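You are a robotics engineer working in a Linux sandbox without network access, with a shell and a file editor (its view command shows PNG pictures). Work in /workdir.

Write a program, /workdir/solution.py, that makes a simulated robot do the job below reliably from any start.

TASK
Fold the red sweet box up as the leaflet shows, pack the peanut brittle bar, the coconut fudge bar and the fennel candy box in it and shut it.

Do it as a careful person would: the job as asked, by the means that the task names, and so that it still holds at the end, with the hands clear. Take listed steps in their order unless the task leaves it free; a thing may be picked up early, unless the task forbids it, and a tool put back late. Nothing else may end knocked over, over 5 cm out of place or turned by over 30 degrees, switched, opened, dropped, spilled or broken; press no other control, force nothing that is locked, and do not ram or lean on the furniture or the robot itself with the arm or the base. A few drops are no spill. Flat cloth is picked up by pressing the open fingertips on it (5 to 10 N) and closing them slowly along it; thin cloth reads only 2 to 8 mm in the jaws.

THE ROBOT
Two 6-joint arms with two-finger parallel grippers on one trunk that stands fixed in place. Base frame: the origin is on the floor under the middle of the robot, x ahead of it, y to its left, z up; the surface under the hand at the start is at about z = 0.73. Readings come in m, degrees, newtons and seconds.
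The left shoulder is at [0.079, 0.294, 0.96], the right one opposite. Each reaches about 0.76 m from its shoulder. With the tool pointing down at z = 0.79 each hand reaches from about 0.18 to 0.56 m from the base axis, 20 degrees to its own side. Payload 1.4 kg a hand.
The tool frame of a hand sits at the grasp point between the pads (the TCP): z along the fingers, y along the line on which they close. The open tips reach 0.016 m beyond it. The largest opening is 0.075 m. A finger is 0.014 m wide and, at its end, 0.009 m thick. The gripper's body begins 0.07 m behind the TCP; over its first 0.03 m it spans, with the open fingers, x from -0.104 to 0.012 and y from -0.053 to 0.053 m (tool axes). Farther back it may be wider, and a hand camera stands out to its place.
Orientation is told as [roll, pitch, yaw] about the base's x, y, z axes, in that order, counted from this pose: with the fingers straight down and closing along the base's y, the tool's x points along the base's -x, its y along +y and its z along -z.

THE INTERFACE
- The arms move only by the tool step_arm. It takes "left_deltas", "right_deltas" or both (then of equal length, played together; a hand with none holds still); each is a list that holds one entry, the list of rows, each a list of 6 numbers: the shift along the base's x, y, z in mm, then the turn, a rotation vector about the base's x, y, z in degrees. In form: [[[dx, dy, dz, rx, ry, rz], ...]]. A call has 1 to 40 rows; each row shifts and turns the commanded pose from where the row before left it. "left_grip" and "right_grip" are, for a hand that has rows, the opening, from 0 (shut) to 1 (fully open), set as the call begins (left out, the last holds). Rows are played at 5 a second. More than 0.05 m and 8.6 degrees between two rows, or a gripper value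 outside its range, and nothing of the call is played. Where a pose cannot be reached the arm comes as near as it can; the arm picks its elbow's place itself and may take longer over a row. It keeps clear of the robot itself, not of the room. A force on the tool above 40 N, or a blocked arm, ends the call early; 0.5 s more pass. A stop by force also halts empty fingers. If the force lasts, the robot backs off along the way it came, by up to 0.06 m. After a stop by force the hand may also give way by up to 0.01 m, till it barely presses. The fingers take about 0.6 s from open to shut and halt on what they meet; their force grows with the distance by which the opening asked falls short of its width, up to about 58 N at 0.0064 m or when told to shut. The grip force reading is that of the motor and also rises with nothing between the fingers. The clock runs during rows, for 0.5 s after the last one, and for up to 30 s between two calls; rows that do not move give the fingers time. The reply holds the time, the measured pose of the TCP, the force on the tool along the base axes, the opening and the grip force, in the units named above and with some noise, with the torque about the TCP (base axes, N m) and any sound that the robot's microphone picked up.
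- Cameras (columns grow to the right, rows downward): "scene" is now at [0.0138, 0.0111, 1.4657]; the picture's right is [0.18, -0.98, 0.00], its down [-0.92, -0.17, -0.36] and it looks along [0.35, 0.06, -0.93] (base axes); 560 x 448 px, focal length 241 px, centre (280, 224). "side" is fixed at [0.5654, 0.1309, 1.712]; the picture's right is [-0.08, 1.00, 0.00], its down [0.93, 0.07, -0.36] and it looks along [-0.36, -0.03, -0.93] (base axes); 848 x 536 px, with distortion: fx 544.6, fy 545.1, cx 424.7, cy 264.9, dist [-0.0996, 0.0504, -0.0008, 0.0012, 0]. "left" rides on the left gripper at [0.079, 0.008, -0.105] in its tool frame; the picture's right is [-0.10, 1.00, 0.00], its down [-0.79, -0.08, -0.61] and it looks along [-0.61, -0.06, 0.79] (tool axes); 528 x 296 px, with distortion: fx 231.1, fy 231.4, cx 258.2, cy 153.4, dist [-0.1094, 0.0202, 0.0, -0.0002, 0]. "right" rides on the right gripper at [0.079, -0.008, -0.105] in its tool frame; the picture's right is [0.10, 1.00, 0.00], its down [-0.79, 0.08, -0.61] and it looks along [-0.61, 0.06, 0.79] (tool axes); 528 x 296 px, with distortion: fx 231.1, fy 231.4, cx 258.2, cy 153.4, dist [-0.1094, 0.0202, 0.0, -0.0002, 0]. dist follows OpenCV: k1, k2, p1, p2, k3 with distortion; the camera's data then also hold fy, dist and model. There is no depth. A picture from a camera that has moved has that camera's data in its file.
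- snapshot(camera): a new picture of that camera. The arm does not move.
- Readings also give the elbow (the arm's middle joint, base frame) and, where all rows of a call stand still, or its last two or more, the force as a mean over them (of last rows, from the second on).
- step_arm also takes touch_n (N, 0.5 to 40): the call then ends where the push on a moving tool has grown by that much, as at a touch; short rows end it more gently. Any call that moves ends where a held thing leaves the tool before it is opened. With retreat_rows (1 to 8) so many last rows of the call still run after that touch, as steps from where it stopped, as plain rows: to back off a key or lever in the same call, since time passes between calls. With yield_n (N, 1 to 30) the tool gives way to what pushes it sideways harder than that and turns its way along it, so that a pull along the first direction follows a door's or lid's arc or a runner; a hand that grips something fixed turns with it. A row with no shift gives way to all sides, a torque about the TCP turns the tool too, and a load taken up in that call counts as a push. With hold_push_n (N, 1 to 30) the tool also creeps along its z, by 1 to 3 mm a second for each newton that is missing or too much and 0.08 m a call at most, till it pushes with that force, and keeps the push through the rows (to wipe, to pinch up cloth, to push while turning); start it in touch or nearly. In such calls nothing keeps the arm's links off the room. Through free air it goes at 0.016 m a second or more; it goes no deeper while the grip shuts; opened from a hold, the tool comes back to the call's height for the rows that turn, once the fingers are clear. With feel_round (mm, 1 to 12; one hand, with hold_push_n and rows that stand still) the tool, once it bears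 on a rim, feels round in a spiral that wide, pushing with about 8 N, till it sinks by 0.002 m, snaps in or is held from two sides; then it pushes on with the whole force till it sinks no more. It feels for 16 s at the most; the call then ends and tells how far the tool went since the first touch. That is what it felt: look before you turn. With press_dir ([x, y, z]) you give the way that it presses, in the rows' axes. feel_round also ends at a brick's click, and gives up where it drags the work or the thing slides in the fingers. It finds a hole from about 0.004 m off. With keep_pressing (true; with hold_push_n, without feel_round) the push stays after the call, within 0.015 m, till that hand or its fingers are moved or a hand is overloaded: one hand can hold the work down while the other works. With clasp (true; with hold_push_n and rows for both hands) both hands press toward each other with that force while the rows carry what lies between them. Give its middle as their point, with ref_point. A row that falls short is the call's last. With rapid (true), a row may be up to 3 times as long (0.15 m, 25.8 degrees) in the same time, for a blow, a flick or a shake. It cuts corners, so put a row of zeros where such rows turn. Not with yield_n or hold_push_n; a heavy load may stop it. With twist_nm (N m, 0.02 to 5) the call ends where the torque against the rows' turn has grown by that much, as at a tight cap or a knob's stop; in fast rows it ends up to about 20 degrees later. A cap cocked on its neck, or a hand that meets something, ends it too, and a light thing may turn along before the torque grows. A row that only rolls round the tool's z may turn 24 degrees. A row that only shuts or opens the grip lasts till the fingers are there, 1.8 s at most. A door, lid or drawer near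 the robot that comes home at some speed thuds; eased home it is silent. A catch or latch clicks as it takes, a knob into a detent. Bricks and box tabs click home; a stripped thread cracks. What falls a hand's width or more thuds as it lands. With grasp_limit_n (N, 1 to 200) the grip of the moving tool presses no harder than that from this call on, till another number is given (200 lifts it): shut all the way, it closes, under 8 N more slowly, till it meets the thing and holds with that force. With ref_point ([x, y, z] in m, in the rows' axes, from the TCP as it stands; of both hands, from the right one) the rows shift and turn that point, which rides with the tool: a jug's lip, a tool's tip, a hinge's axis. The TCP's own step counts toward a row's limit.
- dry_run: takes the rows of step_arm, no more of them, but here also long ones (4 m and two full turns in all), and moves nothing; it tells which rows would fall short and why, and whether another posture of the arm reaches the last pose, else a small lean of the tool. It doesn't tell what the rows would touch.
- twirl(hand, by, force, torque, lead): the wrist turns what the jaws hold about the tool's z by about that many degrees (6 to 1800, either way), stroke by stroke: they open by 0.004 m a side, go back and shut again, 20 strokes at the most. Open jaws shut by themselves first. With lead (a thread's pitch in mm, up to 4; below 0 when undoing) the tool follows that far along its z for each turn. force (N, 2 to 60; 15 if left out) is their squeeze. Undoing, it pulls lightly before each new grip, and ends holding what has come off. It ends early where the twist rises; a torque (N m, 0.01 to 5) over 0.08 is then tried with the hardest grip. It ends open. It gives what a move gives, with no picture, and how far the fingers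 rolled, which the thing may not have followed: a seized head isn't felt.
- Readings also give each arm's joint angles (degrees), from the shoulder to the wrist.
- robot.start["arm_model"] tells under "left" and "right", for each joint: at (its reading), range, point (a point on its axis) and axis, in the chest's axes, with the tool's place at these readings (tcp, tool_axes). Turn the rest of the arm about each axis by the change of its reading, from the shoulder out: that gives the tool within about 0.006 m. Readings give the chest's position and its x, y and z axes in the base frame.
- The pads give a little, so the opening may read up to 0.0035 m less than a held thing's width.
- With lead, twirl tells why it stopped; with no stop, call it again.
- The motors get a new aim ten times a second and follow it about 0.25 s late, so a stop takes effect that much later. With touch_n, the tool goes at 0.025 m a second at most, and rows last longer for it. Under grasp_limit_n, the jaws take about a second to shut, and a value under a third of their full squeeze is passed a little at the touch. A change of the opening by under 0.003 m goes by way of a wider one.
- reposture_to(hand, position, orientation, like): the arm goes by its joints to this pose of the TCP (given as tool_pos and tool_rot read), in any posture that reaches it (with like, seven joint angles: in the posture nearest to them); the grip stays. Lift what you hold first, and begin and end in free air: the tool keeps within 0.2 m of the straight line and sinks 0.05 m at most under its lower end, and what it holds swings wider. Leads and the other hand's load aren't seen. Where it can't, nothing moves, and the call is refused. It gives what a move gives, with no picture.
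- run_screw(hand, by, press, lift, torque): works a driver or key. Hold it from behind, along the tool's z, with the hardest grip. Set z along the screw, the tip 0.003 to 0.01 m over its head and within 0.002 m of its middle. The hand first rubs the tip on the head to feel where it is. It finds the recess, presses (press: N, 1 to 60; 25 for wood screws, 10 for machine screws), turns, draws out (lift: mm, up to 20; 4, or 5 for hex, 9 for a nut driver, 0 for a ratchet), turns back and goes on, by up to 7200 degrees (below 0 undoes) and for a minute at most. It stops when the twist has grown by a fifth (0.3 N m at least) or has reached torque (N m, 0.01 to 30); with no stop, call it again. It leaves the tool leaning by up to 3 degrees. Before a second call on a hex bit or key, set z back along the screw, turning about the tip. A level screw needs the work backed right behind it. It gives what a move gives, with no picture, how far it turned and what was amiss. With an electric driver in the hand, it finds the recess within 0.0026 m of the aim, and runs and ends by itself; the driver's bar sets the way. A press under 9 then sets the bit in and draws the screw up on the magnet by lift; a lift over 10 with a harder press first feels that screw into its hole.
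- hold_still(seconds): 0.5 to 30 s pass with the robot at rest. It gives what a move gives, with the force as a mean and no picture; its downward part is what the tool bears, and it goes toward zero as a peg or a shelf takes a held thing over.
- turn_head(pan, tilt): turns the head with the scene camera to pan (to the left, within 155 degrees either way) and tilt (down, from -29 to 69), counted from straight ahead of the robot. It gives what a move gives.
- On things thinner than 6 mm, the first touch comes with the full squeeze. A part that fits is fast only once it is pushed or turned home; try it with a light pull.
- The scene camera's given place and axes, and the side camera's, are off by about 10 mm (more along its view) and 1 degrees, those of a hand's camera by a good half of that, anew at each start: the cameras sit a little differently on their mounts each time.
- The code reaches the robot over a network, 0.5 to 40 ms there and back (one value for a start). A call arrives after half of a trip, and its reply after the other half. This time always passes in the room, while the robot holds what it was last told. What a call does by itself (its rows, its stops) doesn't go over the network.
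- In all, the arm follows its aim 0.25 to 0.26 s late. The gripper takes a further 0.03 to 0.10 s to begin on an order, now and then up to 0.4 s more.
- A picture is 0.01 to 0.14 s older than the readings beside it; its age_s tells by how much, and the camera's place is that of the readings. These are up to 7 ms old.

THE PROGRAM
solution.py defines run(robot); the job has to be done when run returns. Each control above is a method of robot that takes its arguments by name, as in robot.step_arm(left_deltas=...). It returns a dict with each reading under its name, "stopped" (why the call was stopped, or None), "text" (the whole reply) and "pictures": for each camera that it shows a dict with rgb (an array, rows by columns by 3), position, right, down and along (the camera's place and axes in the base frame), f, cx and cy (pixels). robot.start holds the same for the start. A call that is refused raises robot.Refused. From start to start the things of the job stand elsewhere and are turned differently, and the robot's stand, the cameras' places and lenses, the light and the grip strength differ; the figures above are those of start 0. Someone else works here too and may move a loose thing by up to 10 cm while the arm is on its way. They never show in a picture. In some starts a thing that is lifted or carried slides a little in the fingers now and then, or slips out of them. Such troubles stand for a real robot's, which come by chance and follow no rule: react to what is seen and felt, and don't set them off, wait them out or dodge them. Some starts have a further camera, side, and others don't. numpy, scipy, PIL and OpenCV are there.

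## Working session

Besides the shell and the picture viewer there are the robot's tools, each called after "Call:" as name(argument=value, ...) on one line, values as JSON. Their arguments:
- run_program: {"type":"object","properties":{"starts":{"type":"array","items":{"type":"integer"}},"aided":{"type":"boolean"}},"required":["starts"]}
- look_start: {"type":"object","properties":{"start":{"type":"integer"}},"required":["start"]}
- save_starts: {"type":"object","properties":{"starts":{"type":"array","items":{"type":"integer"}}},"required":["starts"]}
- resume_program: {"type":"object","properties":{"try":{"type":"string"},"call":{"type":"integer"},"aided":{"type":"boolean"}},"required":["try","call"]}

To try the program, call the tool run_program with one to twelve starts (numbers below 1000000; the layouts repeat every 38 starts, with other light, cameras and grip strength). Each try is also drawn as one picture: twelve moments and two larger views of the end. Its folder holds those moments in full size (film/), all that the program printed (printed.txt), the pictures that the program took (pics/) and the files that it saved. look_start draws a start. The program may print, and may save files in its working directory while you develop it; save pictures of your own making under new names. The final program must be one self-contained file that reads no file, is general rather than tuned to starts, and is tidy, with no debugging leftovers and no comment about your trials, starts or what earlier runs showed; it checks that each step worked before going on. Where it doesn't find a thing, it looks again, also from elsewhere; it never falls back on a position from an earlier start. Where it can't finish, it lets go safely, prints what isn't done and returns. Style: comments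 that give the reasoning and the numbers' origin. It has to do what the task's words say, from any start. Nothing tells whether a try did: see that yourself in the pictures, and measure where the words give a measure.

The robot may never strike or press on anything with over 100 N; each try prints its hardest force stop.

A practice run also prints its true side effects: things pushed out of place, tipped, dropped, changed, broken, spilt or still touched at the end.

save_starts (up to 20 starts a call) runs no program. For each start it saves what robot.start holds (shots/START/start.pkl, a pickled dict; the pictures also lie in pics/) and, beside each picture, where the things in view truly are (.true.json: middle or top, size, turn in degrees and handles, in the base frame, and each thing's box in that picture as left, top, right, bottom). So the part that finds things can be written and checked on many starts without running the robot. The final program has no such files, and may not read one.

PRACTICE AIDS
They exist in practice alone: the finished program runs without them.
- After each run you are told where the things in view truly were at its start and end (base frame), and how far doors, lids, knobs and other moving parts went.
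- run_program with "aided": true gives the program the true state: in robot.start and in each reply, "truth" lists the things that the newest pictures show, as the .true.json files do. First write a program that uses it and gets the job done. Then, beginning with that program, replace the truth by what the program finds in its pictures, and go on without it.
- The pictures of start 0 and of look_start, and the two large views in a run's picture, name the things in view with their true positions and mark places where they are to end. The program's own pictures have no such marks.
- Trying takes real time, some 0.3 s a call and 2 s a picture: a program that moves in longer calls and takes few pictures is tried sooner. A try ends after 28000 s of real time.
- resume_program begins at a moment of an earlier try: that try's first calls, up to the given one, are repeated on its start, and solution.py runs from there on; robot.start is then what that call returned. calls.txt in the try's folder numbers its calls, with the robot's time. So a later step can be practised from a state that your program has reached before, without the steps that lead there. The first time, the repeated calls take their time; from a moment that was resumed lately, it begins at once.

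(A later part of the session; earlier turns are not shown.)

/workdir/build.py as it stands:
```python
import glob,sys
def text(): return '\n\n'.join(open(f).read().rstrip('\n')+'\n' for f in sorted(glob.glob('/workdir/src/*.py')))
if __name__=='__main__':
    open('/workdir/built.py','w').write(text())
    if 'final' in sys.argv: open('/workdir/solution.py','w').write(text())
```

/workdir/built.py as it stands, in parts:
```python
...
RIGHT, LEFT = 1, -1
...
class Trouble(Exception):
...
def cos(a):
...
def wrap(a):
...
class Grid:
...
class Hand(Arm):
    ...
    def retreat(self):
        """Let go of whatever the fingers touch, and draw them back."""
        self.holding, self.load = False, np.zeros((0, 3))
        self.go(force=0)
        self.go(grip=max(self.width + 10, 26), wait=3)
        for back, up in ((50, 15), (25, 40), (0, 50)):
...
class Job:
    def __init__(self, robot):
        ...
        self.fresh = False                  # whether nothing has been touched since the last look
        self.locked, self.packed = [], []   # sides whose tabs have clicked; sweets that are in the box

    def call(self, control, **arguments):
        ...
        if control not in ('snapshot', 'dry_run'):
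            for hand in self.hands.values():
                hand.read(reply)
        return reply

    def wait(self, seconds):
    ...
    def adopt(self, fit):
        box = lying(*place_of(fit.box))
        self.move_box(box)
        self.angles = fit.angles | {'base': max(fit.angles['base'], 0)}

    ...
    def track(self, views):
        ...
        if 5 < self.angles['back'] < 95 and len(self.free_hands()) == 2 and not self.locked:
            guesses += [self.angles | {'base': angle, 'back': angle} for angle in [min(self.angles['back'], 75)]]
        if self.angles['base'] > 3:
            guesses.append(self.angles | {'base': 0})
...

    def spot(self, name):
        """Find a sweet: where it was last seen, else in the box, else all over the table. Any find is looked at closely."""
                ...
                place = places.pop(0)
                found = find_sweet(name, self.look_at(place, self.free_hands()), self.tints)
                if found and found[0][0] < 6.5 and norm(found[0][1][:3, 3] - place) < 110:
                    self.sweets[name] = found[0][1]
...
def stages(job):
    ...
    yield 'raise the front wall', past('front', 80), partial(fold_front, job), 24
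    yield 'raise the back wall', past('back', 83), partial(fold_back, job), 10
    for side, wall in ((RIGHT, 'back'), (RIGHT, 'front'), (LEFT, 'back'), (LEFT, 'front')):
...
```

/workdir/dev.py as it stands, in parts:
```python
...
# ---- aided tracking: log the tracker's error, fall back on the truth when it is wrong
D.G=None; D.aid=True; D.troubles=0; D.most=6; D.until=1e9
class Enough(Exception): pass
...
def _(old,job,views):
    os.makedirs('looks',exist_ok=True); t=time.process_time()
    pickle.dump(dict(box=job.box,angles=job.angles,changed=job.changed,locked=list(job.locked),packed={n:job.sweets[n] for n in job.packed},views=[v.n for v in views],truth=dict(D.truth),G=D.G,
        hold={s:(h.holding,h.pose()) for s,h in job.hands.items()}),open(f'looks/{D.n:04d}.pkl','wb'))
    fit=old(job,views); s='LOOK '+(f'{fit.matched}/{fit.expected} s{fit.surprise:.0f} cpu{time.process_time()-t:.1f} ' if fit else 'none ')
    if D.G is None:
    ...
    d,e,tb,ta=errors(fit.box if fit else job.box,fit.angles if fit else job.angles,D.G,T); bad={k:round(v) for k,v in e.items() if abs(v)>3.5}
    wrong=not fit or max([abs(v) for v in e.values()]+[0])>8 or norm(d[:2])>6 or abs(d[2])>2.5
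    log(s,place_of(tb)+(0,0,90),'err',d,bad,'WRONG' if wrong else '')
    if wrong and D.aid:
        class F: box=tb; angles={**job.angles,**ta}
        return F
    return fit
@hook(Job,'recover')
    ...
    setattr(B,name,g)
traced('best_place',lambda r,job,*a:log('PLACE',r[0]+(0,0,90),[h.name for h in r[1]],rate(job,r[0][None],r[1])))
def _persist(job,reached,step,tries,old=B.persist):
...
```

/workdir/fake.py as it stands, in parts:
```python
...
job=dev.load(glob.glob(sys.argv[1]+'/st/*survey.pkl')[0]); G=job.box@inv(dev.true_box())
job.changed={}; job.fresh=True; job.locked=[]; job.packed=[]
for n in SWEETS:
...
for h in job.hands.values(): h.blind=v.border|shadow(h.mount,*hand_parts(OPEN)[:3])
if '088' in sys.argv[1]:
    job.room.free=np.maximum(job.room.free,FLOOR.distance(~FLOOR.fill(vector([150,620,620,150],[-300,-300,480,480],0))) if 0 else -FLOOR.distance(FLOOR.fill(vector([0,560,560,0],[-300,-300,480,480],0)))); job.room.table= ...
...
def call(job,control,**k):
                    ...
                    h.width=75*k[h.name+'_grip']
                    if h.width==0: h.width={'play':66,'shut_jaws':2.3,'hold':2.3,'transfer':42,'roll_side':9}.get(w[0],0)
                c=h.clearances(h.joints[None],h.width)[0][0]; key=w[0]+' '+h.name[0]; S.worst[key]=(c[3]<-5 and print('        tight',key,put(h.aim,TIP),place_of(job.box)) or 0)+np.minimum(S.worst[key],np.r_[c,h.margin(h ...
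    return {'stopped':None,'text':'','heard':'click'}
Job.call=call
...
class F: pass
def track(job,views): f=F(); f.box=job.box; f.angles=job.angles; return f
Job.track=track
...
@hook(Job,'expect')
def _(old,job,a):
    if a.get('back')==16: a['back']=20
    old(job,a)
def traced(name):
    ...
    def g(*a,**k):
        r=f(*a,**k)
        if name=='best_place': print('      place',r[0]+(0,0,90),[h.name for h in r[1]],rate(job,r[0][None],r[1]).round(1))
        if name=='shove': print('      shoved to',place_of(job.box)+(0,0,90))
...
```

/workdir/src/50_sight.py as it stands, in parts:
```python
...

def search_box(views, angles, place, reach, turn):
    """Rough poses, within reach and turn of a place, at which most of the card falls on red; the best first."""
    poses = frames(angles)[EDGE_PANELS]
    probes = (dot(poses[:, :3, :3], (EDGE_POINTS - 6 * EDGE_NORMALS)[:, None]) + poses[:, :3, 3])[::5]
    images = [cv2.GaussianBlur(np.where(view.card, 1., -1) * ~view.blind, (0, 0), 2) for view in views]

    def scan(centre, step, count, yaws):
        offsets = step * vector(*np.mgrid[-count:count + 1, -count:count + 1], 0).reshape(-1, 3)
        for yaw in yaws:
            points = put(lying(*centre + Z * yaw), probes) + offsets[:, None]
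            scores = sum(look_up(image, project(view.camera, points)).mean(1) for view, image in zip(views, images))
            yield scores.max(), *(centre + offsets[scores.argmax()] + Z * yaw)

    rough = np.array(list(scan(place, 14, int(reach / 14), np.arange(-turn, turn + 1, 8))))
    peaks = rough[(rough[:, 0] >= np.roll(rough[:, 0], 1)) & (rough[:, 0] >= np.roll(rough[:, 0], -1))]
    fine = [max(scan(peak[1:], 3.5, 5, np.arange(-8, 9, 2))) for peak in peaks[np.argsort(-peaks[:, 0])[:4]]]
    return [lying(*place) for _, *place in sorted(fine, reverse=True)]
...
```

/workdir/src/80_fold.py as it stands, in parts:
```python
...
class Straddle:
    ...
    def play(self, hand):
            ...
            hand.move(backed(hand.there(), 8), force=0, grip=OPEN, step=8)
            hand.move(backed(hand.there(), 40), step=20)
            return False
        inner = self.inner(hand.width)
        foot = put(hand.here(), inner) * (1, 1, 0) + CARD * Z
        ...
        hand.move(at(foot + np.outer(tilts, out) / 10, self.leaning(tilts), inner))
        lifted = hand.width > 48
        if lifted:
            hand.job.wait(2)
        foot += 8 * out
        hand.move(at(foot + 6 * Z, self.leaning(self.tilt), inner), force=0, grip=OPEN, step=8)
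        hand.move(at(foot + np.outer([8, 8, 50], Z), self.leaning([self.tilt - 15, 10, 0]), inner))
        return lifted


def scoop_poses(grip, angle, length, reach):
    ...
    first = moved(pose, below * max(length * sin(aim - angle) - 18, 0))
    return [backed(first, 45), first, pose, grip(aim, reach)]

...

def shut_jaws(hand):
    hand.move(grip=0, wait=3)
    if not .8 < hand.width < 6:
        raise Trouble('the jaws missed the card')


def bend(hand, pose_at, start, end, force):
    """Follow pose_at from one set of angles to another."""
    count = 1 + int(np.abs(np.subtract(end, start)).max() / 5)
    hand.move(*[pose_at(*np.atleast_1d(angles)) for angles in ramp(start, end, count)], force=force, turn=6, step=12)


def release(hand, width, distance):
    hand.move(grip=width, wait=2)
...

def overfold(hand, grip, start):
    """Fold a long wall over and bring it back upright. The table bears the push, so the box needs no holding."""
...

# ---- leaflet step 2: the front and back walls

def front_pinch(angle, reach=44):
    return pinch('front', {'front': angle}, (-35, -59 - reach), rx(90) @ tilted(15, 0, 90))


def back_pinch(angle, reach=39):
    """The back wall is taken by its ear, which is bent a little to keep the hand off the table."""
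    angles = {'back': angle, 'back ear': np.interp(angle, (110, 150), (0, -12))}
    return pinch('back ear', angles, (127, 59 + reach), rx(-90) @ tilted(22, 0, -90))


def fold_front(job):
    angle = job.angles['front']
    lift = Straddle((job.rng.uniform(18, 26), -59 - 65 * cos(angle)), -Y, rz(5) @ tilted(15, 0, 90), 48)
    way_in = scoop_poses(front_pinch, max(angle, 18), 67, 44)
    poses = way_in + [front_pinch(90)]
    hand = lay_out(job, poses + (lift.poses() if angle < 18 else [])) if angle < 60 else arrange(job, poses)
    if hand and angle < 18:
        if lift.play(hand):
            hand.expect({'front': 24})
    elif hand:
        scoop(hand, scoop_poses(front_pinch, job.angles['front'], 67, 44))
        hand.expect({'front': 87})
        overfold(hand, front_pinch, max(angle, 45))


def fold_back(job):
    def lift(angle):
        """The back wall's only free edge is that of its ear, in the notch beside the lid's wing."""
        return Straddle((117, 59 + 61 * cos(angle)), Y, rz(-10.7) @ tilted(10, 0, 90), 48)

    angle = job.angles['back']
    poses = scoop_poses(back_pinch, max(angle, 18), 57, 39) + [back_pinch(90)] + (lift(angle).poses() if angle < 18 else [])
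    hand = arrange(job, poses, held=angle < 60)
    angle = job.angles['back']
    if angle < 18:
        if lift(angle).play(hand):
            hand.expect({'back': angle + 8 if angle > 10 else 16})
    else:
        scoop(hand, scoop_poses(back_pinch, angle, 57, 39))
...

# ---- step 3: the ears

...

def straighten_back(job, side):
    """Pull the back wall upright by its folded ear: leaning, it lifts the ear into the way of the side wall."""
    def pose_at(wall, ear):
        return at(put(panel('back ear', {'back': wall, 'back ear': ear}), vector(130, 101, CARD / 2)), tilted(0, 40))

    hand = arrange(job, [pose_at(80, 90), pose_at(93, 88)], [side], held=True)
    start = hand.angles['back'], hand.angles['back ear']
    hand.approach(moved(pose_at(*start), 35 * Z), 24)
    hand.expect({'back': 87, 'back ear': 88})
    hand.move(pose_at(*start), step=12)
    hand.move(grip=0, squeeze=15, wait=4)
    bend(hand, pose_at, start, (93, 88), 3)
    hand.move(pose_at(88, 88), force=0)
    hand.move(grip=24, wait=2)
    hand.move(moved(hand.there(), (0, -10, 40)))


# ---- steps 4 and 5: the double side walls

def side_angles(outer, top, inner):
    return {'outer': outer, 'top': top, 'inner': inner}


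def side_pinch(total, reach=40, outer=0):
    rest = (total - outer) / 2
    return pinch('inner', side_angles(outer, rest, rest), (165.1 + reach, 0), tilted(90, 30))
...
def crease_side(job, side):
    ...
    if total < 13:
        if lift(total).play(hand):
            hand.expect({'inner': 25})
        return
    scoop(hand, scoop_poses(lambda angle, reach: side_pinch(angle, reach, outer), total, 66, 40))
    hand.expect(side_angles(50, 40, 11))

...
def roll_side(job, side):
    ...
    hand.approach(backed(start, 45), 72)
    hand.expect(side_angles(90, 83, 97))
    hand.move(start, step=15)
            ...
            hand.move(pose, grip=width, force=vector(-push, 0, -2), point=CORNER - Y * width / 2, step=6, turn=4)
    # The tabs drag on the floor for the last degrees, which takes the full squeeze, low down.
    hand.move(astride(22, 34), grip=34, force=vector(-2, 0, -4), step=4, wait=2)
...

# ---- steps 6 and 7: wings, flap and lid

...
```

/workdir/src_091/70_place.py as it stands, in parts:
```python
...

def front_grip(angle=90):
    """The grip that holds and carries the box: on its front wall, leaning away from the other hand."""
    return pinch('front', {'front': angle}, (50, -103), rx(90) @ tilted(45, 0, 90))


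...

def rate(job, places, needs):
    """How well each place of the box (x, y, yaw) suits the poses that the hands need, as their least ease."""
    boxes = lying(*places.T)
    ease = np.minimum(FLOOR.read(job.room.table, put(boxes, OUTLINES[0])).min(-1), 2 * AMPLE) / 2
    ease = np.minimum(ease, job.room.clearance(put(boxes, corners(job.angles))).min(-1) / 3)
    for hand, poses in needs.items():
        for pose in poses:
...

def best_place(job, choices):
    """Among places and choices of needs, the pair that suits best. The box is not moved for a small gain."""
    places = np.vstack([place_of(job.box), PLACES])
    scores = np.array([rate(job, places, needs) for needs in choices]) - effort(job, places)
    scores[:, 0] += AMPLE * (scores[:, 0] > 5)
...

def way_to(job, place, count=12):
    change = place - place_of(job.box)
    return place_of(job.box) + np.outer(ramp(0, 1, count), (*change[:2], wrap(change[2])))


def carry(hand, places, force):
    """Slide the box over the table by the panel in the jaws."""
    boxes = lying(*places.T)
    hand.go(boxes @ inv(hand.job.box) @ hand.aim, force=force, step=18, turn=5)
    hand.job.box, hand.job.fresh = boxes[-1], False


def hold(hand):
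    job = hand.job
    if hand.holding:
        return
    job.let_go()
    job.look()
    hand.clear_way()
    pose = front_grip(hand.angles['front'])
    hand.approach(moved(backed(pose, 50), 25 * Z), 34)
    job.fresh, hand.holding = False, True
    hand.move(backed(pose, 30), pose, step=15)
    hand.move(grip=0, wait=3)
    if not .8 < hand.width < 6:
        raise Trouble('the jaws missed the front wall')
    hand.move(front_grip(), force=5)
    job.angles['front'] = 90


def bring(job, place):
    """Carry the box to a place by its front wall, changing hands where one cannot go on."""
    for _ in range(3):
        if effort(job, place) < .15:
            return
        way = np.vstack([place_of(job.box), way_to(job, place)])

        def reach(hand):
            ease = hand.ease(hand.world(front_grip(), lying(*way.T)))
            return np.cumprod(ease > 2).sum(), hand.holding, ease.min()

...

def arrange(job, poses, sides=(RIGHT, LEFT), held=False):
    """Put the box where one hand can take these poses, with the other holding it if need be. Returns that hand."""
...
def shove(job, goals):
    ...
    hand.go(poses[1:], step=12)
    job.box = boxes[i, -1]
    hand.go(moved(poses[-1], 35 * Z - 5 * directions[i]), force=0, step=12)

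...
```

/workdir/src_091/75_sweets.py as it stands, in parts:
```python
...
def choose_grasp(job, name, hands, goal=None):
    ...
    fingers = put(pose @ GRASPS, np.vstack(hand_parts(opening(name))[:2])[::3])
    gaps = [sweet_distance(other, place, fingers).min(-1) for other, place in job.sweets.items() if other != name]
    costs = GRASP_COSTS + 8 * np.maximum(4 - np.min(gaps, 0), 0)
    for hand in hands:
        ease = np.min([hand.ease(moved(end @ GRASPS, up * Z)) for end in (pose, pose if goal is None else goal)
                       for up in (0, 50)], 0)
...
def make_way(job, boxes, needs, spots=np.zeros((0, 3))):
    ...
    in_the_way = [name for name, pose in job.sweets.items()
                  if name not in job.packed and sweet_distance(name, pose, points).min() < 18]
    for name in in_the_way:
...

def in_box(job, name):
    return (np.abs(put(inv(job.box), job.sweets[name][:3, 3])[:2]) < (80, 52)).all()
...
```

```bash
cd /workdir; cat > e.py <<'E'
from ed import sub
s=open('src/50_sight.py').read(); a=s.index('def search_box'); b=s.index('    rough = np.array')
s=s[:a]+'''def search_box(views, angles, place, reach, turn):
    """Rough poses, within reach and turn of a place, at which the silhouette has red inside and none outside; best first."""
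    images = [cv2.GaussianBlur(np.where(view.card, 1., -1) * ~view.blind, (0, 0), 2) for view in views]

    def scan(centre, step, count, yaws):
        offsets = step * vector(*np.mgrid[-count:count + 1, -count:count + 1], 0).reshape(-1, 3)
        for yaw in yaws:
            scores = 0
            for view, image in zip(views, images):
                points, across, _, on_red = visible_edges(view.camera, lying(*centre + Z * yaw) @ frames(angles))
                points, across = points[~on_red][::3] + offsets[:, None], across[~on_red][::3] * (2 + step / 1.5)
                scores = scores + sum(weight * look_up(image, project(view.camera, points + side * across)).sum(1)
                                      for side, weight in ((-1, 1), (1, -.7)))
            yield scores.max(), *(centre + offsets[scores.argmax()] + Z * yaw)

'''+s[b:]
open('src/50_sight.py','w').write(s)
E
python3 e.py; python3 build.py; cat > t46.py <<'E'
from t35 import *
for d in glob.glob('runs/*/st/*survey.pkl')[1:]:
    job,views=get(d.split('/st')[0]); box=job.box; t=time.process_time(); first=[v for v in views][:10]
    print(d[5:17],place_of(inv(box)@job.find_blank(first)),round(time.process_time()-t,1))
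E
export OMP_NUM_THREADS=1 OPENBLAS_NUM_THREADS=1; (python3 t45.py 91 box 0 > a.txt & python3 t46.py > b.txt; wait; cat a.txt b.txt)
```

```text
3:445  428 0.80 0.0007 [ 0.8 -0.1 -0. ] {'back ear': (-6, 2, 0.6)} cpu7.1
3:491  390 0.82 0.0033 [ 0.8  1.2 -0.3] {'left inner': (10, 6, 1.0)} cpu7.1
3:576  307 0.77 0.0027 [ 0.6  0.6 -0.3] {'left inner': (7, 10, 1.0)} cpu11.5
5:315  321 0.79 0.0000 [-0.1 -0.7  0. ] {'front ear': (-22, 5, 0.0)} cpu6.7
5:360 UNSOUND 259 0.57 0.0058 [-0.8 -0.1  0.1] {'front': (6, 3, 0.2), 'back': (-6, 1, 0.6), 'left outer': (9, 2, 0.3), 'base': (-7, 0, 0.5)} cpu17.2
5:515  403 0.85 0.0003 [0.3 0.1 0.4] {'front ear': (-6, 3, 0.7)} cpu3.1
5:662  397 0.84 0.0006 [ 0.5 -0.6 -0.1] {'left front ear': (7, 3, 0.1)} cpu7.9
6:324 UNSOUND 94 0.28 0.1689 [ 23.2 105.6  -0.1] {'back': (-8, 4, 0.0), 'left front ear': (-25, 5, 0.0), 'left inner': (-8, 4, 0.1), 'base': (-81, 0, 0.0)} cpu7.6
55 looks 6 wrong 2 unsound cpu 272
091_start6/s [-0.29 -0.76 -0.13] 2.1
091_start3/s [ 0.37  0.45 -0.1 ] 2.4
091_start9/s [ 1.02 -1.39  0.  ] 2.2
089_start16/ [ 0.69  0.87 -0.05] 2.5
091_start14/ [ 0.42  0.61 -0.08] 2.4
091_start5/s [-0.41  0.24 -0.01] 2.1
088_start3/s [-0.21  0.9   0.04] 2.5
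089_start3/s [ 0.46  0.27 -0.11] 2.3
```

```bash
cd /workdir; grep -h NOTE runs/091_start*/log.txt | cut -c1-220; python3 lg.py 91 3 553 577; python3 lg.py 91 3 800 822
```

```text
224 406s NOTE  {'the right forearm leant on something, up to 6 N': ''}
225 407s NOTE  {'the right forearm leant on something, up to 13 N': ''}
226 408s NOTE  {'the right forearm leant on something, up to 15 N': ''}
227 410s NOTE  {'the right forearm leant on something, up to 14 N': ''}
228 411s NOTE  {'the right forearm leant on something, up to 14 N': ''}
229 412s NOTE  {'the right forearm leant on something, up to 14 N': ''}
230 413s NOTE  {'the right forearm leant on something, up to 13 N': ''}
515 948s NOTE stopped in row 3 (left hand): the held thing left the tool; the commanded pose is now the measured one {'stopped in row 3 (left hand)': 'the held thing left the tool; the commanded pose is now the measured 
519 953s NOTE stopped in row 3 (left hand): the held thing left the tool; the commanded pose is now the measured one {'stopped in row 3 (left hand)': 'the held thing left the tool; the commanded pose is now the measured 
567 1047s NOTE  {'heard': 'click, click'}
673 1228s NOTE stopped in row 3 (right hand): the held thing left the tool; the commanded pose is now the measured one {'stopped in row 3 (right hand)': 'the held thing left the tool; the commanded pose is now the measur
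677 1234s NOTE stopped in row 3 (right hand): the held thing left the tool; the commanded pose is now the measured one {'stopped in row 3 (right hand)': 'the held thing left the tool; the commanded pose is now the measur
683 1242s NOTE  {'heard': 'click, click'}
570 999s NOTE stopped in row 3 (left hand): the held thing left the tool; the commanded pose is now the measured one {'stopped in row 3 (left hand)': 'the held thing left the tool; the commanded pose is now the measured 
579 1011s NOTE stopped in row 6 (left hand): the held thing left the tool; the commanded pose is now the measured one {'stopped in row 6 (left hand)': 'the held thing left the tool; the commanded pose is now the measured
672 1161s NOTE stopped in row 3 (left hand): the held thing left the tool; the commanded pose is now the measured one {'stopped in row 3 (left hand)': 'the held thing left the tool; the commanded pose is now the measured
553 1017s arrange:1414 r [46 -58 43] err[0 -2 -2][0 -1 0] F[0 0 -8] w2.5 |[-1.5 0.2 0.2]
556 1029s travel:628 l [156 -27 61] err[-1 0 -3][0 1 0] w72.0 |[-1.5 0.2 0.4]
557 1030s roll_side:1933 l [118 -9 46] err[-1 -1 -4][0 1 1] w72.0 |[-1.5 0.2 0.4]
558 1032s roll_side:1936 l [106 -9 21] err[-6 -1 2][1 1 1] F[-3 0 0] w72.1 Louter=62 |[-1.5 0.2 0.3]
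559 1035s roll_side:1936 l [96 -10 26] err[-9 -2 2][0 2 1] F[-6 0 0] w72.1 Lfrontear=90 Louter=90 |[-1.5 0.2 0.7] t1
560 1036s roll_side:1940 l [94 -10 26] err[0 -2 -4][0 0 0] F[-4 0 -2] w47.6 Ltop=52 Linner=75 |[-0.4 -0.7 0.1]
561 1037s roll_side:1940 l [95 -10 25] err[1 -2 -5][0 0 0] F[-3 0 -2] w34.2 Lbackear=90 Ltop=60 Linner=87 |[0.6 -0.6 0.1]
562 1039s roll_side:1942 l [77 -11 12] err[0 -8 -12][-2 1 1] F[-2 0 -4] w34.2 Ltop=64 Linner=92 |[0.6 -0.6 0.2]
563 1041s roll_side:1943 l [84 -9 18] err[0 -7 -6][-1 0 1] F[-2 0 0] w21.6 back=84 Ltop=67 Linner=100 |[0.6 -0.6 0.1] t1
564 1043s roll_side:1944 l [90 -8 20] err[-1 -6 -4][-1 0 0] w8.2 Linner=112 |[0.6 -0.6 0.1]
565 1044s roll_side:1947 l [90 -8 20] err[0 -6 -5][-1 0 0] w9.0 |[0.6 -0.6 0.1]
566 1046s roll_side:1950 l [87 -10 20] err[-3 -7 -5][-1 1 1] F[0 0 -12] w9.0 |[0.6 -0.6 0.1]
567 1047s NOTE {'heard': 'click, click'}
567 1047s roll_side:1950 l [87 -12 17] err[-4 -9 -7][-2 1 1] F[0 0 -18] w9.3 Ltop=81 Linner=100 |[0.6 -0.6 0.1]
568 1048s roll_side:1951 l [90 -9 17] err[0 -6 -6][-2 0 0] w9.2 |[0.6 -0.6 0.1]
569 1050s roll_side:1952 l [89 -4 22] err[-1 -1 -2][-1 1 0] w30.1 |[0.6 -0.6 0.1]
570 1051s roll_side:1953 l [91 -36 90] err[0 -2 -2][0 1 0] w30.1 |[0.6 -0.6 0.1]
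572 1056s travel:628 l [67 9 226] err[0 2 -2][0 1 0] w74.7 |[0.6 -0.6 0.2]
575 1060s travel:628 l [66 -60 186] err[-1 -1 0][0 1 0] w74.7 |[0.6 -0.6 0.2]
576 1060s LOOK 304/362 s2 cpu0.2 [366.9 -125.8 -6.1] err [0.8 0.7 -0.3] {'left front ear': -5, 'left inner': 7} 
576 1060s STAGE fold_side(1)
576 1060s TRY fold_side(1) 1
576 1060s PLACE [405 -100 -6] ['right', 'left'] [12]
577 1064s carry:1364 r [18 -28 43] err[4 -7 -3][-2 -1 0] F[0 0 -5] w2.5 Ltop=79 |[-29.3 29.4 0.3]
801 1439s travel:628 r [181 122 144] err[1 1 0][1 0 0] w54.9 |[0.7 -1.5 -0.3]
802 1441s fold_wing:1997 r [115 120 125] err[0 1 0][0 0 0] w54.9 |[0.7 -1.5 -0.3]
803 1443s fold_wing:2001 r [120 37 126] err[-7 -5 4][-1 1 1] F[-1.4 -3.8 0 ] w54.8 wing=16 |[1.9 -3.4 -1.4]
804 1444s insist:563 r [121 38 126] err[-7 -5 4][-1 1 1] F[-0.9 -2.4 0 ] w54.9 wing=14 |[1.9 -3.4 -1.4]
805 1444s insist:563 r [121 39 126] err[-7 -4 4][0 1 1] F[-0.4 -1.2 0 ] w54.9 |[1.9 -3.4 -1.4]
806 1445s insist:563 r [123 45 126] err[-5 2 5][1 1 1] F[0 -0.1 0 ] w54.9 back=91 wing=9 |[1.9 -3.4 -1.4]
807 1446s fold_wing:2001 r [120 40 125] err[4 14 4][3 0 -1] F[-0.1 -0.1 0 ] w54.9 wing=16 |[1.9 -3.4 -1.4]
808 1447s insist:563 r [118 32 125] err[2 5 3][1 0 0] F[-2.2 -1.8 0 ] w54.8 wing=25 |[1.9 -3.4 -1.1] t1
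809 1448s insist:563 r [115 27 123] err[-1 0 2][0 0 0] F[-3 -2.5 0 ] w54.9 wing=33 |[1.9 -3.4 -1.1] t1
810 1449s fold_wing:2001 r [86 25 124] err[0 2 -2][0 -1 0] F[-4 0 0] w55.0 lid=3 wing=95 |[-0.3 -1.6 -0.3]
811 1451s fold_wing:2001 r [52 47 130] err[-1 9 1][2 0 0] F[-2.8 2.8 0 ] w55.1 lid=-6 wing=158 |[-2.4 -0.8 0.7]
812 1451s insist:563 r [53 46 130] err[-1 8 1][1 0 0] F[-1.2 1.2 0 ] w55.1 wing=156 |[-2.4 -0.8 0.7]
813 1452s insist:563 r [53 40 130] err[-1 2 1][-1 0 0] F[0.1 -0.1 0 ] w55.1 lid=-4 wing=150 |[-2.4 -0.8 0.7]
814 1454s fold_wing:2003 r [46 64 123] err[4 -1 0][0 0 0] w6.0 lid=0 wing=172 |[-2.3 -1.8 0.7]
816 1461s fold_wing:2005 r [43 64 124] err[1 -1 0][0 0 0] w59.7 wing=143 |[-2.3 -1.8 -0.3]
817 1463s fold_wing:2006 r [116 55 122] err[-1 0 -1][0 0 0] w59.7 wing=102 |[-2.3 -1.8 0.1]
818 1464s fold_wing:2007 r [151 58 142] err[-2 1 0][0 0 0] w59.7 back=87 |[-2.3 -1.8 0.1]
820 1469s travel:628 r [66 -26 214] err[-1 1 2][0 0 0] w74.7 |[-2.3 -1.8 0.7]
```

```bash
cd /workdir; cat > e.py <<'E'
from ed import sub
# ---- 60
sub('60',"""            guesses += [self.angles | {'base': angle, 'back': angle} for angle in [min(self.angles['back'], 75)]]
""","""            guesses += [self.angles | {'base': angle, 'back': angle} for angle in min(self.angles['back'], 75) + np.array([0, 7])]
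""")
sub('60',"""            for hand in self.hands.values():
                hand.read(reply)
        return reply
""","""            self.clicks += reply.get('heard', '').count('click')
            for hand in self.hands.values():
                hand.read(reply)
        return reply
""")
sub('60',"""        self.locked, self.packed = [], []   # sides whose tabs have clicked; sweets that are in the box
""","""        self.locked, self.packed = [], []   # sides whose tabs are in their slots; sweets that are in the box
        self.clicks, self.done = 0, []      # how many tabs have clicked; the steps taken on the side wall in hand
""")
sub('60','''        box = lying(*place_of(fit.box))
        self.move_box(box)
''','''        self.move_box(lying(*place_of(fit.box)))
''')
sub('60','''                found = find_sweet(name, self.look_at(place, self.free_hands()), self.tints)
''','''                views = self.look_at(place, self.free_hands())
                found = [option for option in find_sweet(name, views, self.tints, self.stack_height())
                         if (np.abs(put(inv(self.box), option[1][:3, 3])[:2]) < (90, 59)).all()]
                found = found or find_sweet(name, views, self.tints)
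''')
sub('60','''    def spot(self, name):''','''    def stack_height(self):
        return max([CARD] + [self.sweets[name][2, 3] + SWEETS[name][0][2] for name in self.packed])

    def spot(self, name):''')
# ---- 70
sub('70','''def front_grip(angle=90):
    """The grip that holds and carries the box: on its front wall, leaning away from the other hand."""
    return pinch('front', {'front': angle}, (50, -103), rx(90) @ tilted(45, 0, 90))
''','''def bend(hand, pose_at, start, end, force, point=TIP):
    """Follow pose_at from one set of angles to another."""
    count = 1 + int(np.abs(np.subtract(end, start)).max() / 5)
    hand.move(*[pose_at(*np.atleast_1d(angles)) for angles in ramp(start, end, count)], force=force, point=point,
              turn=6, step=12)


def shut_jaws(hand):
    hand.move(grip=0, wait=3)
    if not .8 < hand.width < 6:
        raise Trouble('the jaws missed the card')


def front_grip(front=90, base=0):
    """The grip that holds and carries the box: on its front wall, leaning away from the other hand."""
    return pinch('front', {'base': base, 'front': front}, (50, -103), rx(90) @ tilted(45, 0, 90))
''')
sub('80','''def shut_jaws(hand):
    hand.move(grip=0, wait=3)
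    if not .8 < hand.width < 6:
        raise Trouble('the jaws missed the card')


def bend(hand, pose_at, start, end, force):
    """Follow pose_at from one set of angles to another."""
    count = 1 + int(np.abs(np.subtract(end, start)).max() / 5)
    hand.move(*[pose_at(*np.atleast_1d(angles)) for angles in ramp(start, end, count)], force=force, turn=6, step=12)


''','')
sub('70','''def rate(job, places, needs):
    """How well each place of the box (x, y, yaw) suits the poses that the hands need, as their least ease."""
    boxes = lying(*places.T)
    ease = np.minimum(FLOOR.read(job.room.table, put(boxes, OUTLINES[0])).min(-1), 2 * AMPLE) / 2
    ease = np.minimum(ease, job.room.clearance(put(boxes, corners(job.angles))).min(-1) / 3)
''','''def rate(job, places, needs, angles=None):
    """How well each place of the box (x, y, yaw) suits the poses that the hands need, as their least ease."""
    boxes, extent = lying(*places.T), corners(angles or job.angles)
    ease = np.minimum(FLOOR.read(job.room.table, put(boxes, OUTLINES[0])).min(-1), 2 * AMPLE) / 2
    ease = np.minimum(ease, job.room.clearance(put(boxes, extent)).min(-1) / 3)
    halfway = lying(*way_to(job, places, 2)[0].T)
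    ease = np.minimum(ease, job.room.clearance(put(halfway, extent[::2])).min(-1))
''')
sub('70','''def best_place(job, choices):''','''def best_place(job, choices, angles=None):''')
sub('70','''np.array([rate(job, places, needs) for needs in choices]) - effort(job, places)''','''np.array([rate(job, places, needs, angles) for needs in choices]) - effort(job, places)''')
s=open('src/70_place.py').read(); a=s.index('def way_to'); b=s.index('def arrange')
s=s[:a]+'''def way_to(job, place, count=12):
    change = place - place_of(job.box)
    change[..., 2] = wrap(change[..., 2])
    return place_of(job.box) + np.multiply.outer(ramp(0, 1, count), change)


def carry(hand, place, force):
    """Slide the box over the table by the panel in the jaws."""
    job, grip = hand.job, inv(hand.job.box) @ hand.aim
    hand.go(lying(*way_to(job, place, 2 + int(4 * effort(job, place))).T) @ grip, force=force, step=18, turn=5)
    # Friction leaves the soft arm a little short; it must not go on pulling.
    job.move_box(lying(*place_of(hand.pose() @ inv(grip))))
    job.fresh = False
    hand.go(job.box @ grip)


def hold(hand):
    job = hand.job
    if hand.holding:
        return
    job.let_go()
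    job.look()
    hand.clear_way()
    start = job.angles['front'], job.angles['base']
    pose = front_grip(*start)
    hand.approach(moved(backed(pose, 50), 25 * Z), 34)
    job.fresh, hand.holding = False, True
    hand.move(backed(pose, 30), pose, step=15)
    shut_jaws(hand)
    bend(hand, front_grip, start, (90, 0), 2)
    job.angles |= {'front': 90, 'base': 0}


def bring(job, place):
    """Carry the box to a place by its front wall, changing hands where one cannot go on."""
    for _ in range(3):
        if effort(job, place) < .2:
            return
        way = np.vstack([place_of(job.box), way_to(job, place)])
        eases = {hand: hand.ease(hand.world(front_grip(), lying(*way.T))) for hand in job.hands.values()}
        least = min(np.max([*eases.values()], 0).min() - .5, 2)
        counts = {hand: np.cumprod(ease > max(least, -3)).sum() for hand, ease in eases.items()}
        hand = max(counts, key=lambda hand: (counts[hand], hand.holding, eases[hand].min()))
        if counts[hand] < 2:
            raise Trouble('neither hand can carry the box')
        hold(hand)
        carry(hand, way[counts[hand] - 1], 2)


'''+s[b:]
open('src/70_place.py','w').write(s)
sub('70',"""    job.box = boxes[i, -1]
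    hand.go(moved(poses[-1]""","""    job.move_box(boxes[i, -1])
    hand.go(moved(poses[-1]""")
sub('40','''        self.holding, self.load = False, np.zeros((0, 3))
        self.go(force=0)''','''        self.holding, self.load = False, np.zeros((0, 3))
        self.job.fresh &= not 5 < self.job.angles['back'] < 45      # the box may rock back
        self.go(force=0)''')
# ---- 75
sub('75','''    gaps = [sweet_distance(other, place, fingers).min(-1) for other, place in job.sweets.items() if other != name]
''','''    gaps = [sweet_distance(other, place, fingers).min(-1) for other, place in job.sweets.items()
            if other != name and place[2, 3] > pose[2, 3] - 8]
    gaps.append(job.card_distance(put(pose @ GRASPS, np.vstack(hand_parts(opening(name)))[::4])).min(-1) + 3 * (pose[2, 3] > 0))
''')
sub('75',"sweet_distance(name, pose, points).min() < 18]","sweet_distance(name, pose, points).min() < 28]")
s=open('src/75_sweets.py').read(); a=s.index('def in_box')
s=s[:a]+'''def stowed(job, name):
    """Whether a sweet lies in the box, clear of the strips along the walls where the wings and the flap come down."""
    return (np.abs(put(inv(job.box) @ job.sweets[name], footprint(name))[:, :2] - (0, 6)) < (76, 53)).all()


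def pack(job, name):
    """Stack a sweet in the middle of the box."""
    goal = shift(vector(0, -4, job.stack_height() + 1))
    upright = [moved(goal @ GRASPS[GRASP_COSTS.argmin()], up * Z) for up in (0, 90)]
    side = LEFT if job.sweets[name][1, 3] > -100 else RIGHT
    hand = arrange(job, upright, [side])
    job.spot(name)
    if not stowed(job, name):
        choices = [(choose_grasp(job, name, [hand], job.box @ goal @ rz(turn)), turn) for turn in (0, 180)]
        # Leaning by more than 20 degrees, the hand would not fit between the walls.
        choices = [(*choice, turn) for choice, turn in choices if choice and choice[2][2, 2] < -cos(21)]
        if not choices:
            return set_aside(job, name, job.box[None, :3, 3])
        _, _, grasp, turn = min(choices, key=lambda choice: choice[0])
        job.fresh = False
        transfer(hand, name, grasp, job.box @ goal @ rz(turn), 85)
        job.spot(name)
    if stowed(job, name):
        job.packed.append(name)
'''
open('src/75_sweets.py','w').write(s)
# ---- 80
sub('80',"return [backed(first, 45), first, pose, grip(aim, reach)]","return [backed(first, 34), first, pose, grip(aim, reach)]")
s=open('src/80_fold.py').read(); a=s.index('def overfold'); b=s.index('# ---- step 3: the ears')
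s=s[:a]+'''# ---- leaflet step 2: the front and back walls

def front_pinch(angle, reach=44):
    return pinch('front', {'front': angle}, (-35, -59 - reach), rx(90) @ tilted(15, 0, 90))


def back_pinch(angle, reach=39):
    """The back wall is taken by its ear. Past 140 the ears' lower edges jam on the side panels unless they bend back."""
    angles = {'back': angle, 'back ear': np.interp(angle, (100, 145), (0, -23))}
    return pinch('back ear', angles, (127, 59 + reach), rx(-90) @ tilted(22, 0, -90))


def overfolding_place(hand, wall, grip):
    """Where the hand can fold a wall right over; None if sweets had to be set aside for it first."""
    job, needs = hand.job, {hand: [grip(angle) for angle in (90, 120, 156)]}
    place, _ = best_place(job, [needs], job.angles | {wall: 90})
    return None if make_way(job, lying(*way_to(job, place).T), needs) else place


def overfold(hand, grip, start, place, end, force, point):
    """Fold a long wall over and bring it back upright. The table bears the push, so the box needs no holding."""
    bend(hand, grip, start, 90, 5)
    reach = put(hand.here(), TIP)[2] - CARD / 2             # how deep the jaws really hold
    if hand.other.holding:
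        hand.other.retreat()                                # the lid is about to swing over that hand
        hand.other.park()
    hand.move(force=3)
    carry(hand, place, 3)
    bend(hand, partial(grip, reach=reach), 90, 120, 5)
    bend(hand, partial(grip, reach=reach), 120, end, force, point)
    hand.job.wait(12)
    bend(hand, partial(grip, reach=reach), end, 88, 0)
    release(hand, 24, 50)


def fold_front(job):
    angle = job.angles['front']
    lift = Straddle((job.rng.uniform(18, 26), -59 - 65 * cos(angle)), -Y, rz(5) @ tilted(15, 0, 90), 48)
    poses = scoop_poses(front_pinch, max(angle, 18), 67, 44) + [front_pinch(90)]
    hand = lay_out(job, poses + (lift.poses() if angle < 18 else [])) if angle < 60 else arrange(job, poses)
    if hand and angle < 18:
        lift.play(hand)
        hand.expect({'front': 24})
    elif hand and (place := overfolding_place(hand, 'front', front_pinch)) is not None:
        scoop(hand, scoop_poses(front_pinch, job.angles['front'], 67, 44))
        job.expect({'front': 88, 'front ear': -20, 'left front ear': -20}, {'front': 65, 'front ear': 0, 'left front ear': 0})
        overfold(hand, front_pinch, max(angle, 45), place, 155, 7, TIP)


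def fold_back(job):
    def lift(angle):
        """The back wall's only free edge is that of its ear, in the notch beside the lid's wing."""
        return Straddle((117, 59 + 61 * cos(angle)), Y, rz(-10.7) @ tilted(10, 0, 90), 48)

    angle = job.angles['back']
    poses = scoop_poses(back_pinch, max(angle, 18), 57, 39) + [back_pinch(90)] + (lift(angle).poses() if angle < 17 else [])
    hand = arrange(job, poses, held=angle < 60)
    angle, place = job.angles['back'], overfolding_place(hand, 'back', back_pinch)
    if place is not None and angle < 17:
        lift(angle).play(hand)
        hand.expect({'back': 20 if angle > 8 else 13, 'back ear': 7})
    elif place is not None:
        scoop(hand, scoop_poses(back_pinch, angle, 57, 39))
        job.expect({'back': 88, 'back ear': -9, 'left back ear': -9}, {'back': 65})
        overfold(hand, back_pinch, max(angle, 45), place, 156, 9, 45 * Z)       # the push acts at the ear's crease


'''+s[b:]
a=s.index('def straighten_back'); b=s.index('# ---- steps 4 and 5')
s=s[:a]+'''def straighten_back(job, side):
    """Folding the ears pushes the back wall out, which lifts its ears into the way of the side walls. Pull it up by the lid."""
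    def pose_at(back, lid):
        return pinch('lid', {'back': back, 'lid': lid}, (68, 205), rx(-90) @ tilted(62, 0, 90))

    start = job.angles['back'], job.angles['lid']
    hand = arrange(job, [backed(pose_at(*start), 95), pose_at(*start), pose_at(95, 5)], [side], held=True)
    start = job.angles['back'], job.angles['lid']
    hand.approach(backed(pose_at(*start), 95), 40)
    hand.expect({'back': 87, 'lid': 0})
    hand.move(pose_at(*start), step=15)
    shut_jaws(hand)
    bend(hand, pose_at, start, (95, 5), -2 * Y)
    job.wait(3)
    bend(hand, pose_at, (95, 5), (88, 0), 0)
    release(hand, 40, 95)


'''+s[b:]
a=s.index('    # The tabs drag on the floor'); b=s.index('# ---- steps 6 and 7')
s=s[:a]+'''    press_tabs(hand)


def press_tabs(hand):
    # The tabs drag on the floor for the last degrees, which takes the full squeeze, low down.
    job = hand.job
    hand.move(astride(22, 34), grip=34, force=vector(-2, 0, -4), step=4, wait=2)
    hand.move(astride(22, 22), grip=22, force=-2 * X, wait=2)
    hand.move(astride(22), grip=0, force=0, wait=5)
    if hand.width < 12:
        # A hard squeeze holds the inner wall up by friction; under a light one it can be pushed down.
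        hand.move(grip=0, squeeze=14, wait=4)
        for height, push in ((22, 12), (21, 18), (19, 22)):
            if not tabs_clicked(job):
                hand.move(astride(height), force=push, step=2, wait=2)
    hand.move(force=0)
    hand.move(grip=30, wait=3)
    hand.move(backed(hand.there(), 75), step=15)


def press_side(job, side):
    """For a side wall that stands rolled up, but is only wedged."""
    hand = arrange(job, [backed(astride(22, 34), 75), astride(22)], [side], held=True)
    hand.approach(backed(astride(22, 34), 75), 34)
    hand.expect(ROLLED, SPRUNG)
    hand.move(backed(astride(22, 34), 15), step=12)
    press_tabs(hand)


def tabs_clicked(job):
    return job.clicks >= 2 * len(job.locked) + 2


def rolled_up(job, side):
    angles = job.hands[side].angles
    return angles['outer'] > 82 and angles['outer'] + angles['top'] + angles['inner'] > 255


def fold_side(job, side):
    angles = job.hands[side].angles
    if rolled_up(job, side):
        step = press_side
    elif angles['outer'] < 30 or angles['top'] + angles['inner'] < 35:
        step = crease_side
    elif angles['back'] < 84.5 and job.done[-2:] != [straighten_back] * 2 and (angles['back'] < 81 or job.done[-1:] != [straighten_back]):
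        step = straighten_back
    else:
        step = roll_side
    step(job, side)
    job.done.append(step)


def side_locked(job, side):
    """A side wall is locked when both its tabs have clicked, or when it stays rolled up though pressed twice more."""
    if side not in job.locked and rolled_up(job, side) and (tabs_clicked(job) or job.done[-2:] == [press_side] * 2):
        job.locked.append(side)
        job.clicks, job.done = 2 * len(job.locked), []
        job.angles |= {on_side(name, side): angle for name, angle in (ROLLED | {'front ear': 90, 'back ear': 90}).items()}
    return side in job.locked


'''+s[b:]
open('src/80_fold.py','w').write(s)
sub('80','''    return {'outer': outer, 'top': top, 'inner': inner}
''','''    return {'outer': outer, 'top': top, 'inner': inner}


ROLLED, SPRUNG = side_angles(90, 81, 99), side_angles(52, 45, 68)       # a side wall locked, and one that sprang open again
''')
sub('80',"hand.expect(side_angles(90, 83, 97))","hand.expect(ROLLED, SPRUNG)")
sub('80',"hand.expect(side_angles(50, 40, 11))","hand.expect(side_angles(49, 47, 6), side_angles(45, 2, 10))")
sub('80',"""        if lift(total).play(hand):
            hand.expect({'inner': 25})
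        return
""","""        lift(total).play(hand)
        return hand.expect({'outer': outer, 'inner': 22})
""")
sub('80',"""            hand.move(backed(hand.there(), 40), step=20)
            return False
""","""            hand.move(backed(hand.there(), 40), step=20)
            return
""")
sub('80',"""        lifted = hand.width > 48
        if lifted:
            hand.job.wait(2)
""","""        if hand.width > 48:
            hand.job.wait(2)
""")
sub('80',"""        return lifted
""","")
sub('90',"past('back', 83)","past('back', 84)")
sub('dev.py',"changed=job.changed","outcomes=job.outcomes")
sub('dev.py',"f'{fit.matched}/{fit.expected} s{fit.surprise:.0f} cpu{time.process_time()-t:.1f} ' if fit else 'none '","f\"{len(views)}v {fit.matched} {fit.share:.2f} {fit.stray:.3f} {'' if fit.sound else 'UNSOUND '}cpu{time.process_time()-t:.1f} \"")
sub('dev.py',"""    wrong=not fit or max([abs(v) for v in e.values()]+[0])>8 or norm(d[:2])>6 or abs(d[2])>2.5
""","""    wrong=fit.sound and (max([abs(v) for v in e.values()]+[0])>8 or norm(d[:2])>6 or abs(d[2])>2.5)
""")
sub('dev.py',"""        class F: box=tb; angles={**job.angles,**ta}
        return F
""","""        fit.box=tb; fit.angles={**job.angles,**ta}
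""")
sub('dev.py',"D.aid=True","D.aid=False")
sub('fake.py',"job.changed={};","job.outcomes=[]; job.clicks=0; job.done=[];")
sub('fake.py',"f.angles=job.angles; return f","f.angles=job.angles; f.sound=True; f.doubt=np.zeros(23); return f")
sub('fake.py',"def _(old,job,a):\n    if a.get('back')==16: a['back']=20\n    old(job,a)","def _(old,job,a,*b):\n    if a.get('back')==13: a['back']=20\n    if 92 in a.values(): a['back']=72\n    old(job,a,*b)")
sub('fake.py',"'roll_side':9}","'press_tabs':9}")
sub('fake.py',"    return {'stopped':None","    if who()[0]=='press_tabs': job.clicks=2*len(job.locked)+2\n    return {'stopped':None")
sub('fake.py',"if '088' in sys.argv[1]:","""import t35
_,views=t35.get(sys.argv[1]); job.room.survey(views,job.tints,[put(G@dev.true_box(),o) for o in OUTLINES]+[put(p,footprint(n)) for n,p in job.sweets.items()])
if '088' in sys.argv[1]:""")
sub('fake.py',"rate(job,r[0][None],r[1]).round(1)","rate(job,r[0][None],r[1],*a[2:]).round(1)")
sub('dev.py',"rate(job,r[0][None],r[1])","rate(job,r[0][None],r[1],*a[1:])")
E
python3 e.py; python3 build.py; export OMP_NUM_THREADS=1 OPENBLAS_NUM_THREADS=1; (python3 fake.py runs/091_start3 -w > a.txt 2>&1 & python3 fake.py runs/089_start16 > b.txt 2>&1; wait; cat a.txt b.txt | cut -c1-200)
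```

```text
      shoved to [ 385.4  -139.    -29.72]
      shoved to [ 434.18 -160.29  -40.3 ]
      place [ 405. -140.  -54.] ['right'] [12.]
raise the front wall True sim 105 pics 6 cpu 12.4
      place [ 330. -120.  -24.] ['right', 'left'] [6.6]
        tight travel r [ 299.55 -140.22  105.81] [ 404.91 -140.   -144.  ]
      place [ 330. -120.    6.] ['right'] [12.]
      place [ 329.89 -120.01  -24.  ] ['right', 'left'] [5.8]
      place [ 330. -120.    6.] ['right'] [12.]
raise the back wall True sim 231 pics 12 cpu 11.7
      place [ 329.92 -119.95    6.  ] ['right', 'left'] [11.]
fold in the back ears True sim 274 pics 15 cpu 3.8
      place [ 329.92 -119.95    6.  ] ['right', 'left'] [9.5]
        tight fold_ear r [ 227.69 -240.03   17.5 ] [ 329.92 -119.95  -84.  ]
fold in the front ears True sim 301 pics 17 cpu 3.2
      place [ 360. -120.    6.] ['left', 'right'] [12.]
fold in the back ears True sim 371 pics 21 cpu 5.9
      place [ 360. -120.    0.] ['left', 'right'] [12.]
fold in the front ears True sim 405 pics 24 cpu 4.0
      place [ 359.88 -119.97    0.01] ['left', 'right'] [6.4]
      moved peanut brittle bar [260. 280.   0.]
      moved fennel candy box [440. 240.  60.]
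      place [ 359.88 -119.97    0.01] ['left', 'right'] [6.2]
      place [ 359.88 -119.97    0.01] ['left', 'right'] [12.]
      place [ 360. -120.   -6.] ['left', 'right'] [12.]
lock the side walls True sim 633 pics 39 cpu 16.3
      place [405. -60.  -6.] ['right', 'left'] [12.]
      place [404.89 -59.98  -5.99] ['right', 'left'] [12.]
      place [404.89 -59.98  -5.99] ['right', 'left'] [12.]
lock the side walls True sim 776 pics 47 cpu 8.8
      place [390. -40.  -6.] ['left'] [12.]
      moved peanut brittle bar [385.91 -39.59 -96.01]
pack the peanut brittle bar True sim 828 pics 52 cpu 4.4
      place [389.89 -40.01  -6.01] ['left'] [11.9]
      moved coconut fudge bar [385.91 -39.59 -96.01]
pack the coconut fudge bar True sim 865 pics 56 cpu 3.7
      place [389.89 -40.01  -6.01] ['left'] [7.2]
      moved fennel candy box [385.91 -39.59 -96.01]
pack the fennel candy box True sim 903 pics 60 cpu 3.7
      place [389.89 -40.01  -6.01] ['right', 'left'] [12.]
fold in the lid's wings True sim 944 pics 63 cpu 3.3
      place [389.89 -40.01  -6.01] ['left', 'right'] [8.]
fold in the lid's wings True sim 991 pics 66 cpu 3.9
      place [389.89 -40.01  -6.01] ['right'] [11.5]
fold the tuck flap True sim 1027 pics 68 cpu 4.3
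      place [389.89 -40.01  -6.01] ['right'] [12.]
shut the lid True sim 1060 pics 70 cpu 3.4
travel l [24.05 14.52 42.43 12.41 15.73  8.1 ]
travel r [ 24.23   9.16  52.26 -12.43  31.61   2.24]
shove r [-4.13 -1.42 60.   20.   99.    4.27]
play r [-3.78 -1.49 41.56 14.32 23.67 14.25]
scoop r [ 2.46 -1.02 60.   17.97 99.   14.24]
shut_jaws r [20.66 -1.38 60.   17.97 99.   15.52]
overfold r [ 3.53 -1.4  60.   37.97 99.   13.09]
carry r [37.62 -1.39 60.    4.53 59.54  7.05]
release r [37.51 -1.42 60.   80.63 99.   37.54]
hold r [40.25 -1.37 60.   18.14 99.   17.31]
retreat r [41.18 -1.03 48.24  4.98 78.22  7.07]
hold l [40.01 -1.49 60.   37.63 99.   46.4 ]
shut_jaws l [22.95 -1.5  60.   36.6  99.   25.79]
arrange l [37.8  -0.51 55.67 37.01 97.72 46.29]
retreat l [41.16 -1.43 46.85 69.43 42.04 46.91]
fold_ear r [-3.38 -1.44 38.3  -7.1  82.04 18.07]
carry l [40.2  -1.32 60.   69.77 96.15 51.29]
arrange r [38.88 -1.26 60.   67.64 59.65 26.28]
fold_ear l [-3.37 -1.46 37.95  8.78 83.18 11.7 ]
transfer l [-0.5  -1.42 60.   11.81 73.22  1.24]
play l [-4.55 -1.49 43.01 34.48  8.94 15.  ]
scoop l [ 3.35 -0.79 60.   36.64 99.   25.22]
crease_side l [10.27 -1.48 41.51 36.96 17.61 30.65]
straighten_back l [97.29 -1.27 60.   79.03 99.   31.26]
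release l [99.   16.5  60.   99.   99.   33.42]
roll_side l [20.61 -1.39 60.   50.43 97.52 15.45]
press_tabs l [20.8  -1.5  60.   19.41 54.41 56.79]
crease_side r [10.64 -1.46 41.47 63.65 21.92 35.43]
roll_side r [20.48 -1.46 60.   49.19 96.41 22.47]
press_tabs r [21.14 -1.5  60.   45.84 53.09 49.97]
fold_wing r [80.02 -1.27 60.   99.   99.   25.42]
fold_wing l [80.04 -1.04 60.   16.   99.   28.32]
fold_flap r [99.   -0.92 60.   53.22 99.   11.21]
tuck_lid r [69.91 -1.4  60.   99.   99.   31.21]
press_home r [65.04 -0.68 60.   99.   99.   57.25]
      moved peanut brittle bar [340. 500.   0.]
      moved fennel candy box [220. 400. 120.]
      place [480. 100.  66.] ['left'] [11.4]
raise the front wall True sim 113 pics 9 cpu 11.3
      place [390. 180.  42.] ['left', 'right'] [5.7]
      moved peanut brittle bar [260. 520.   0.]
      moved fennel candy box [200. 420. 150.]
      place [390. 200.  12.] ['left'] [12.]
      moved fennel candy box [380. 520. 120.]
      place [389.9  179.99  42.  ] ['left', 'right'] [5.7]
      moved fennel candy box [200. 420. 150.]
      place [390. 200.  12.] ['left'] [12.]
      moved fennel candy box [380. 520. 120.]
      place [389.9  179.99  42.  ] ['left', 'right'] [5.7]
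      moved fennel candy box [200. 420. 150.]
      place [390. 200.  12.] ['left'] [12.]
      moved fennel candy box [380. 520. 120.]
      place [389.9  179.99  42.  ] ['left', 'right'] [5.7]
      moved fennel candy box [200. 420. 150.]
      place [390. 200.  12.] ['left'] [12.]
      moved fennel candy box [380. 520. 120.]
      place [389.9  179.99  42.  ] ['left', 'right'] [5.7]
      moved fennel candy box [200. 420. 150.]
      place [390. 200.  12.] ['left'] [12.]
      moved fennel candy box [380. 520. 120.]
      place [389.9  179.99  42.  ] ['left', 'right'] [5.7]
      moved fennel candy box [200. 420. 150.]
      place [390. 200.  12.] ['left'] [12.]
      moved fennel candy box [380. 520. 120.]
      place [389.9  179.99  42.  ] ['left', 'right'] [5.7]
      moved fennel candy box [200. 420. 150.]
      place [390. 200.  12.] ['left'] [12.]
      moved fennel candy box [380. 520. 120.]
      place [389.9  179.99  42.  ] ['left', 'right'] [5.7]
      moved fennel candy box [200. 420. 150.]
      place [390. 200.  12.] ['left'] [12.]
      moved fennel candy box [380. 520. 120.]
      place [389.9  179.99  42.  ] ['left', 'right'] [5.7]
      moved fennel candy box [200. 420. 150.]
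      place [390. 200.  12.] ['left'] [12.]
      moved fennel candy box [380. 520. 120.]
      place [389.9  179.99  42.  ] ['left', 'right'] [5.7]
      moved fennel candy box [200. 420. 150.]
      place [390. 200.  12.] ['left'] [12.]
      moved fennel candy box [380. 520. 120.]
raise the back wall False sim 866 pics 82 cpu 63.7
```

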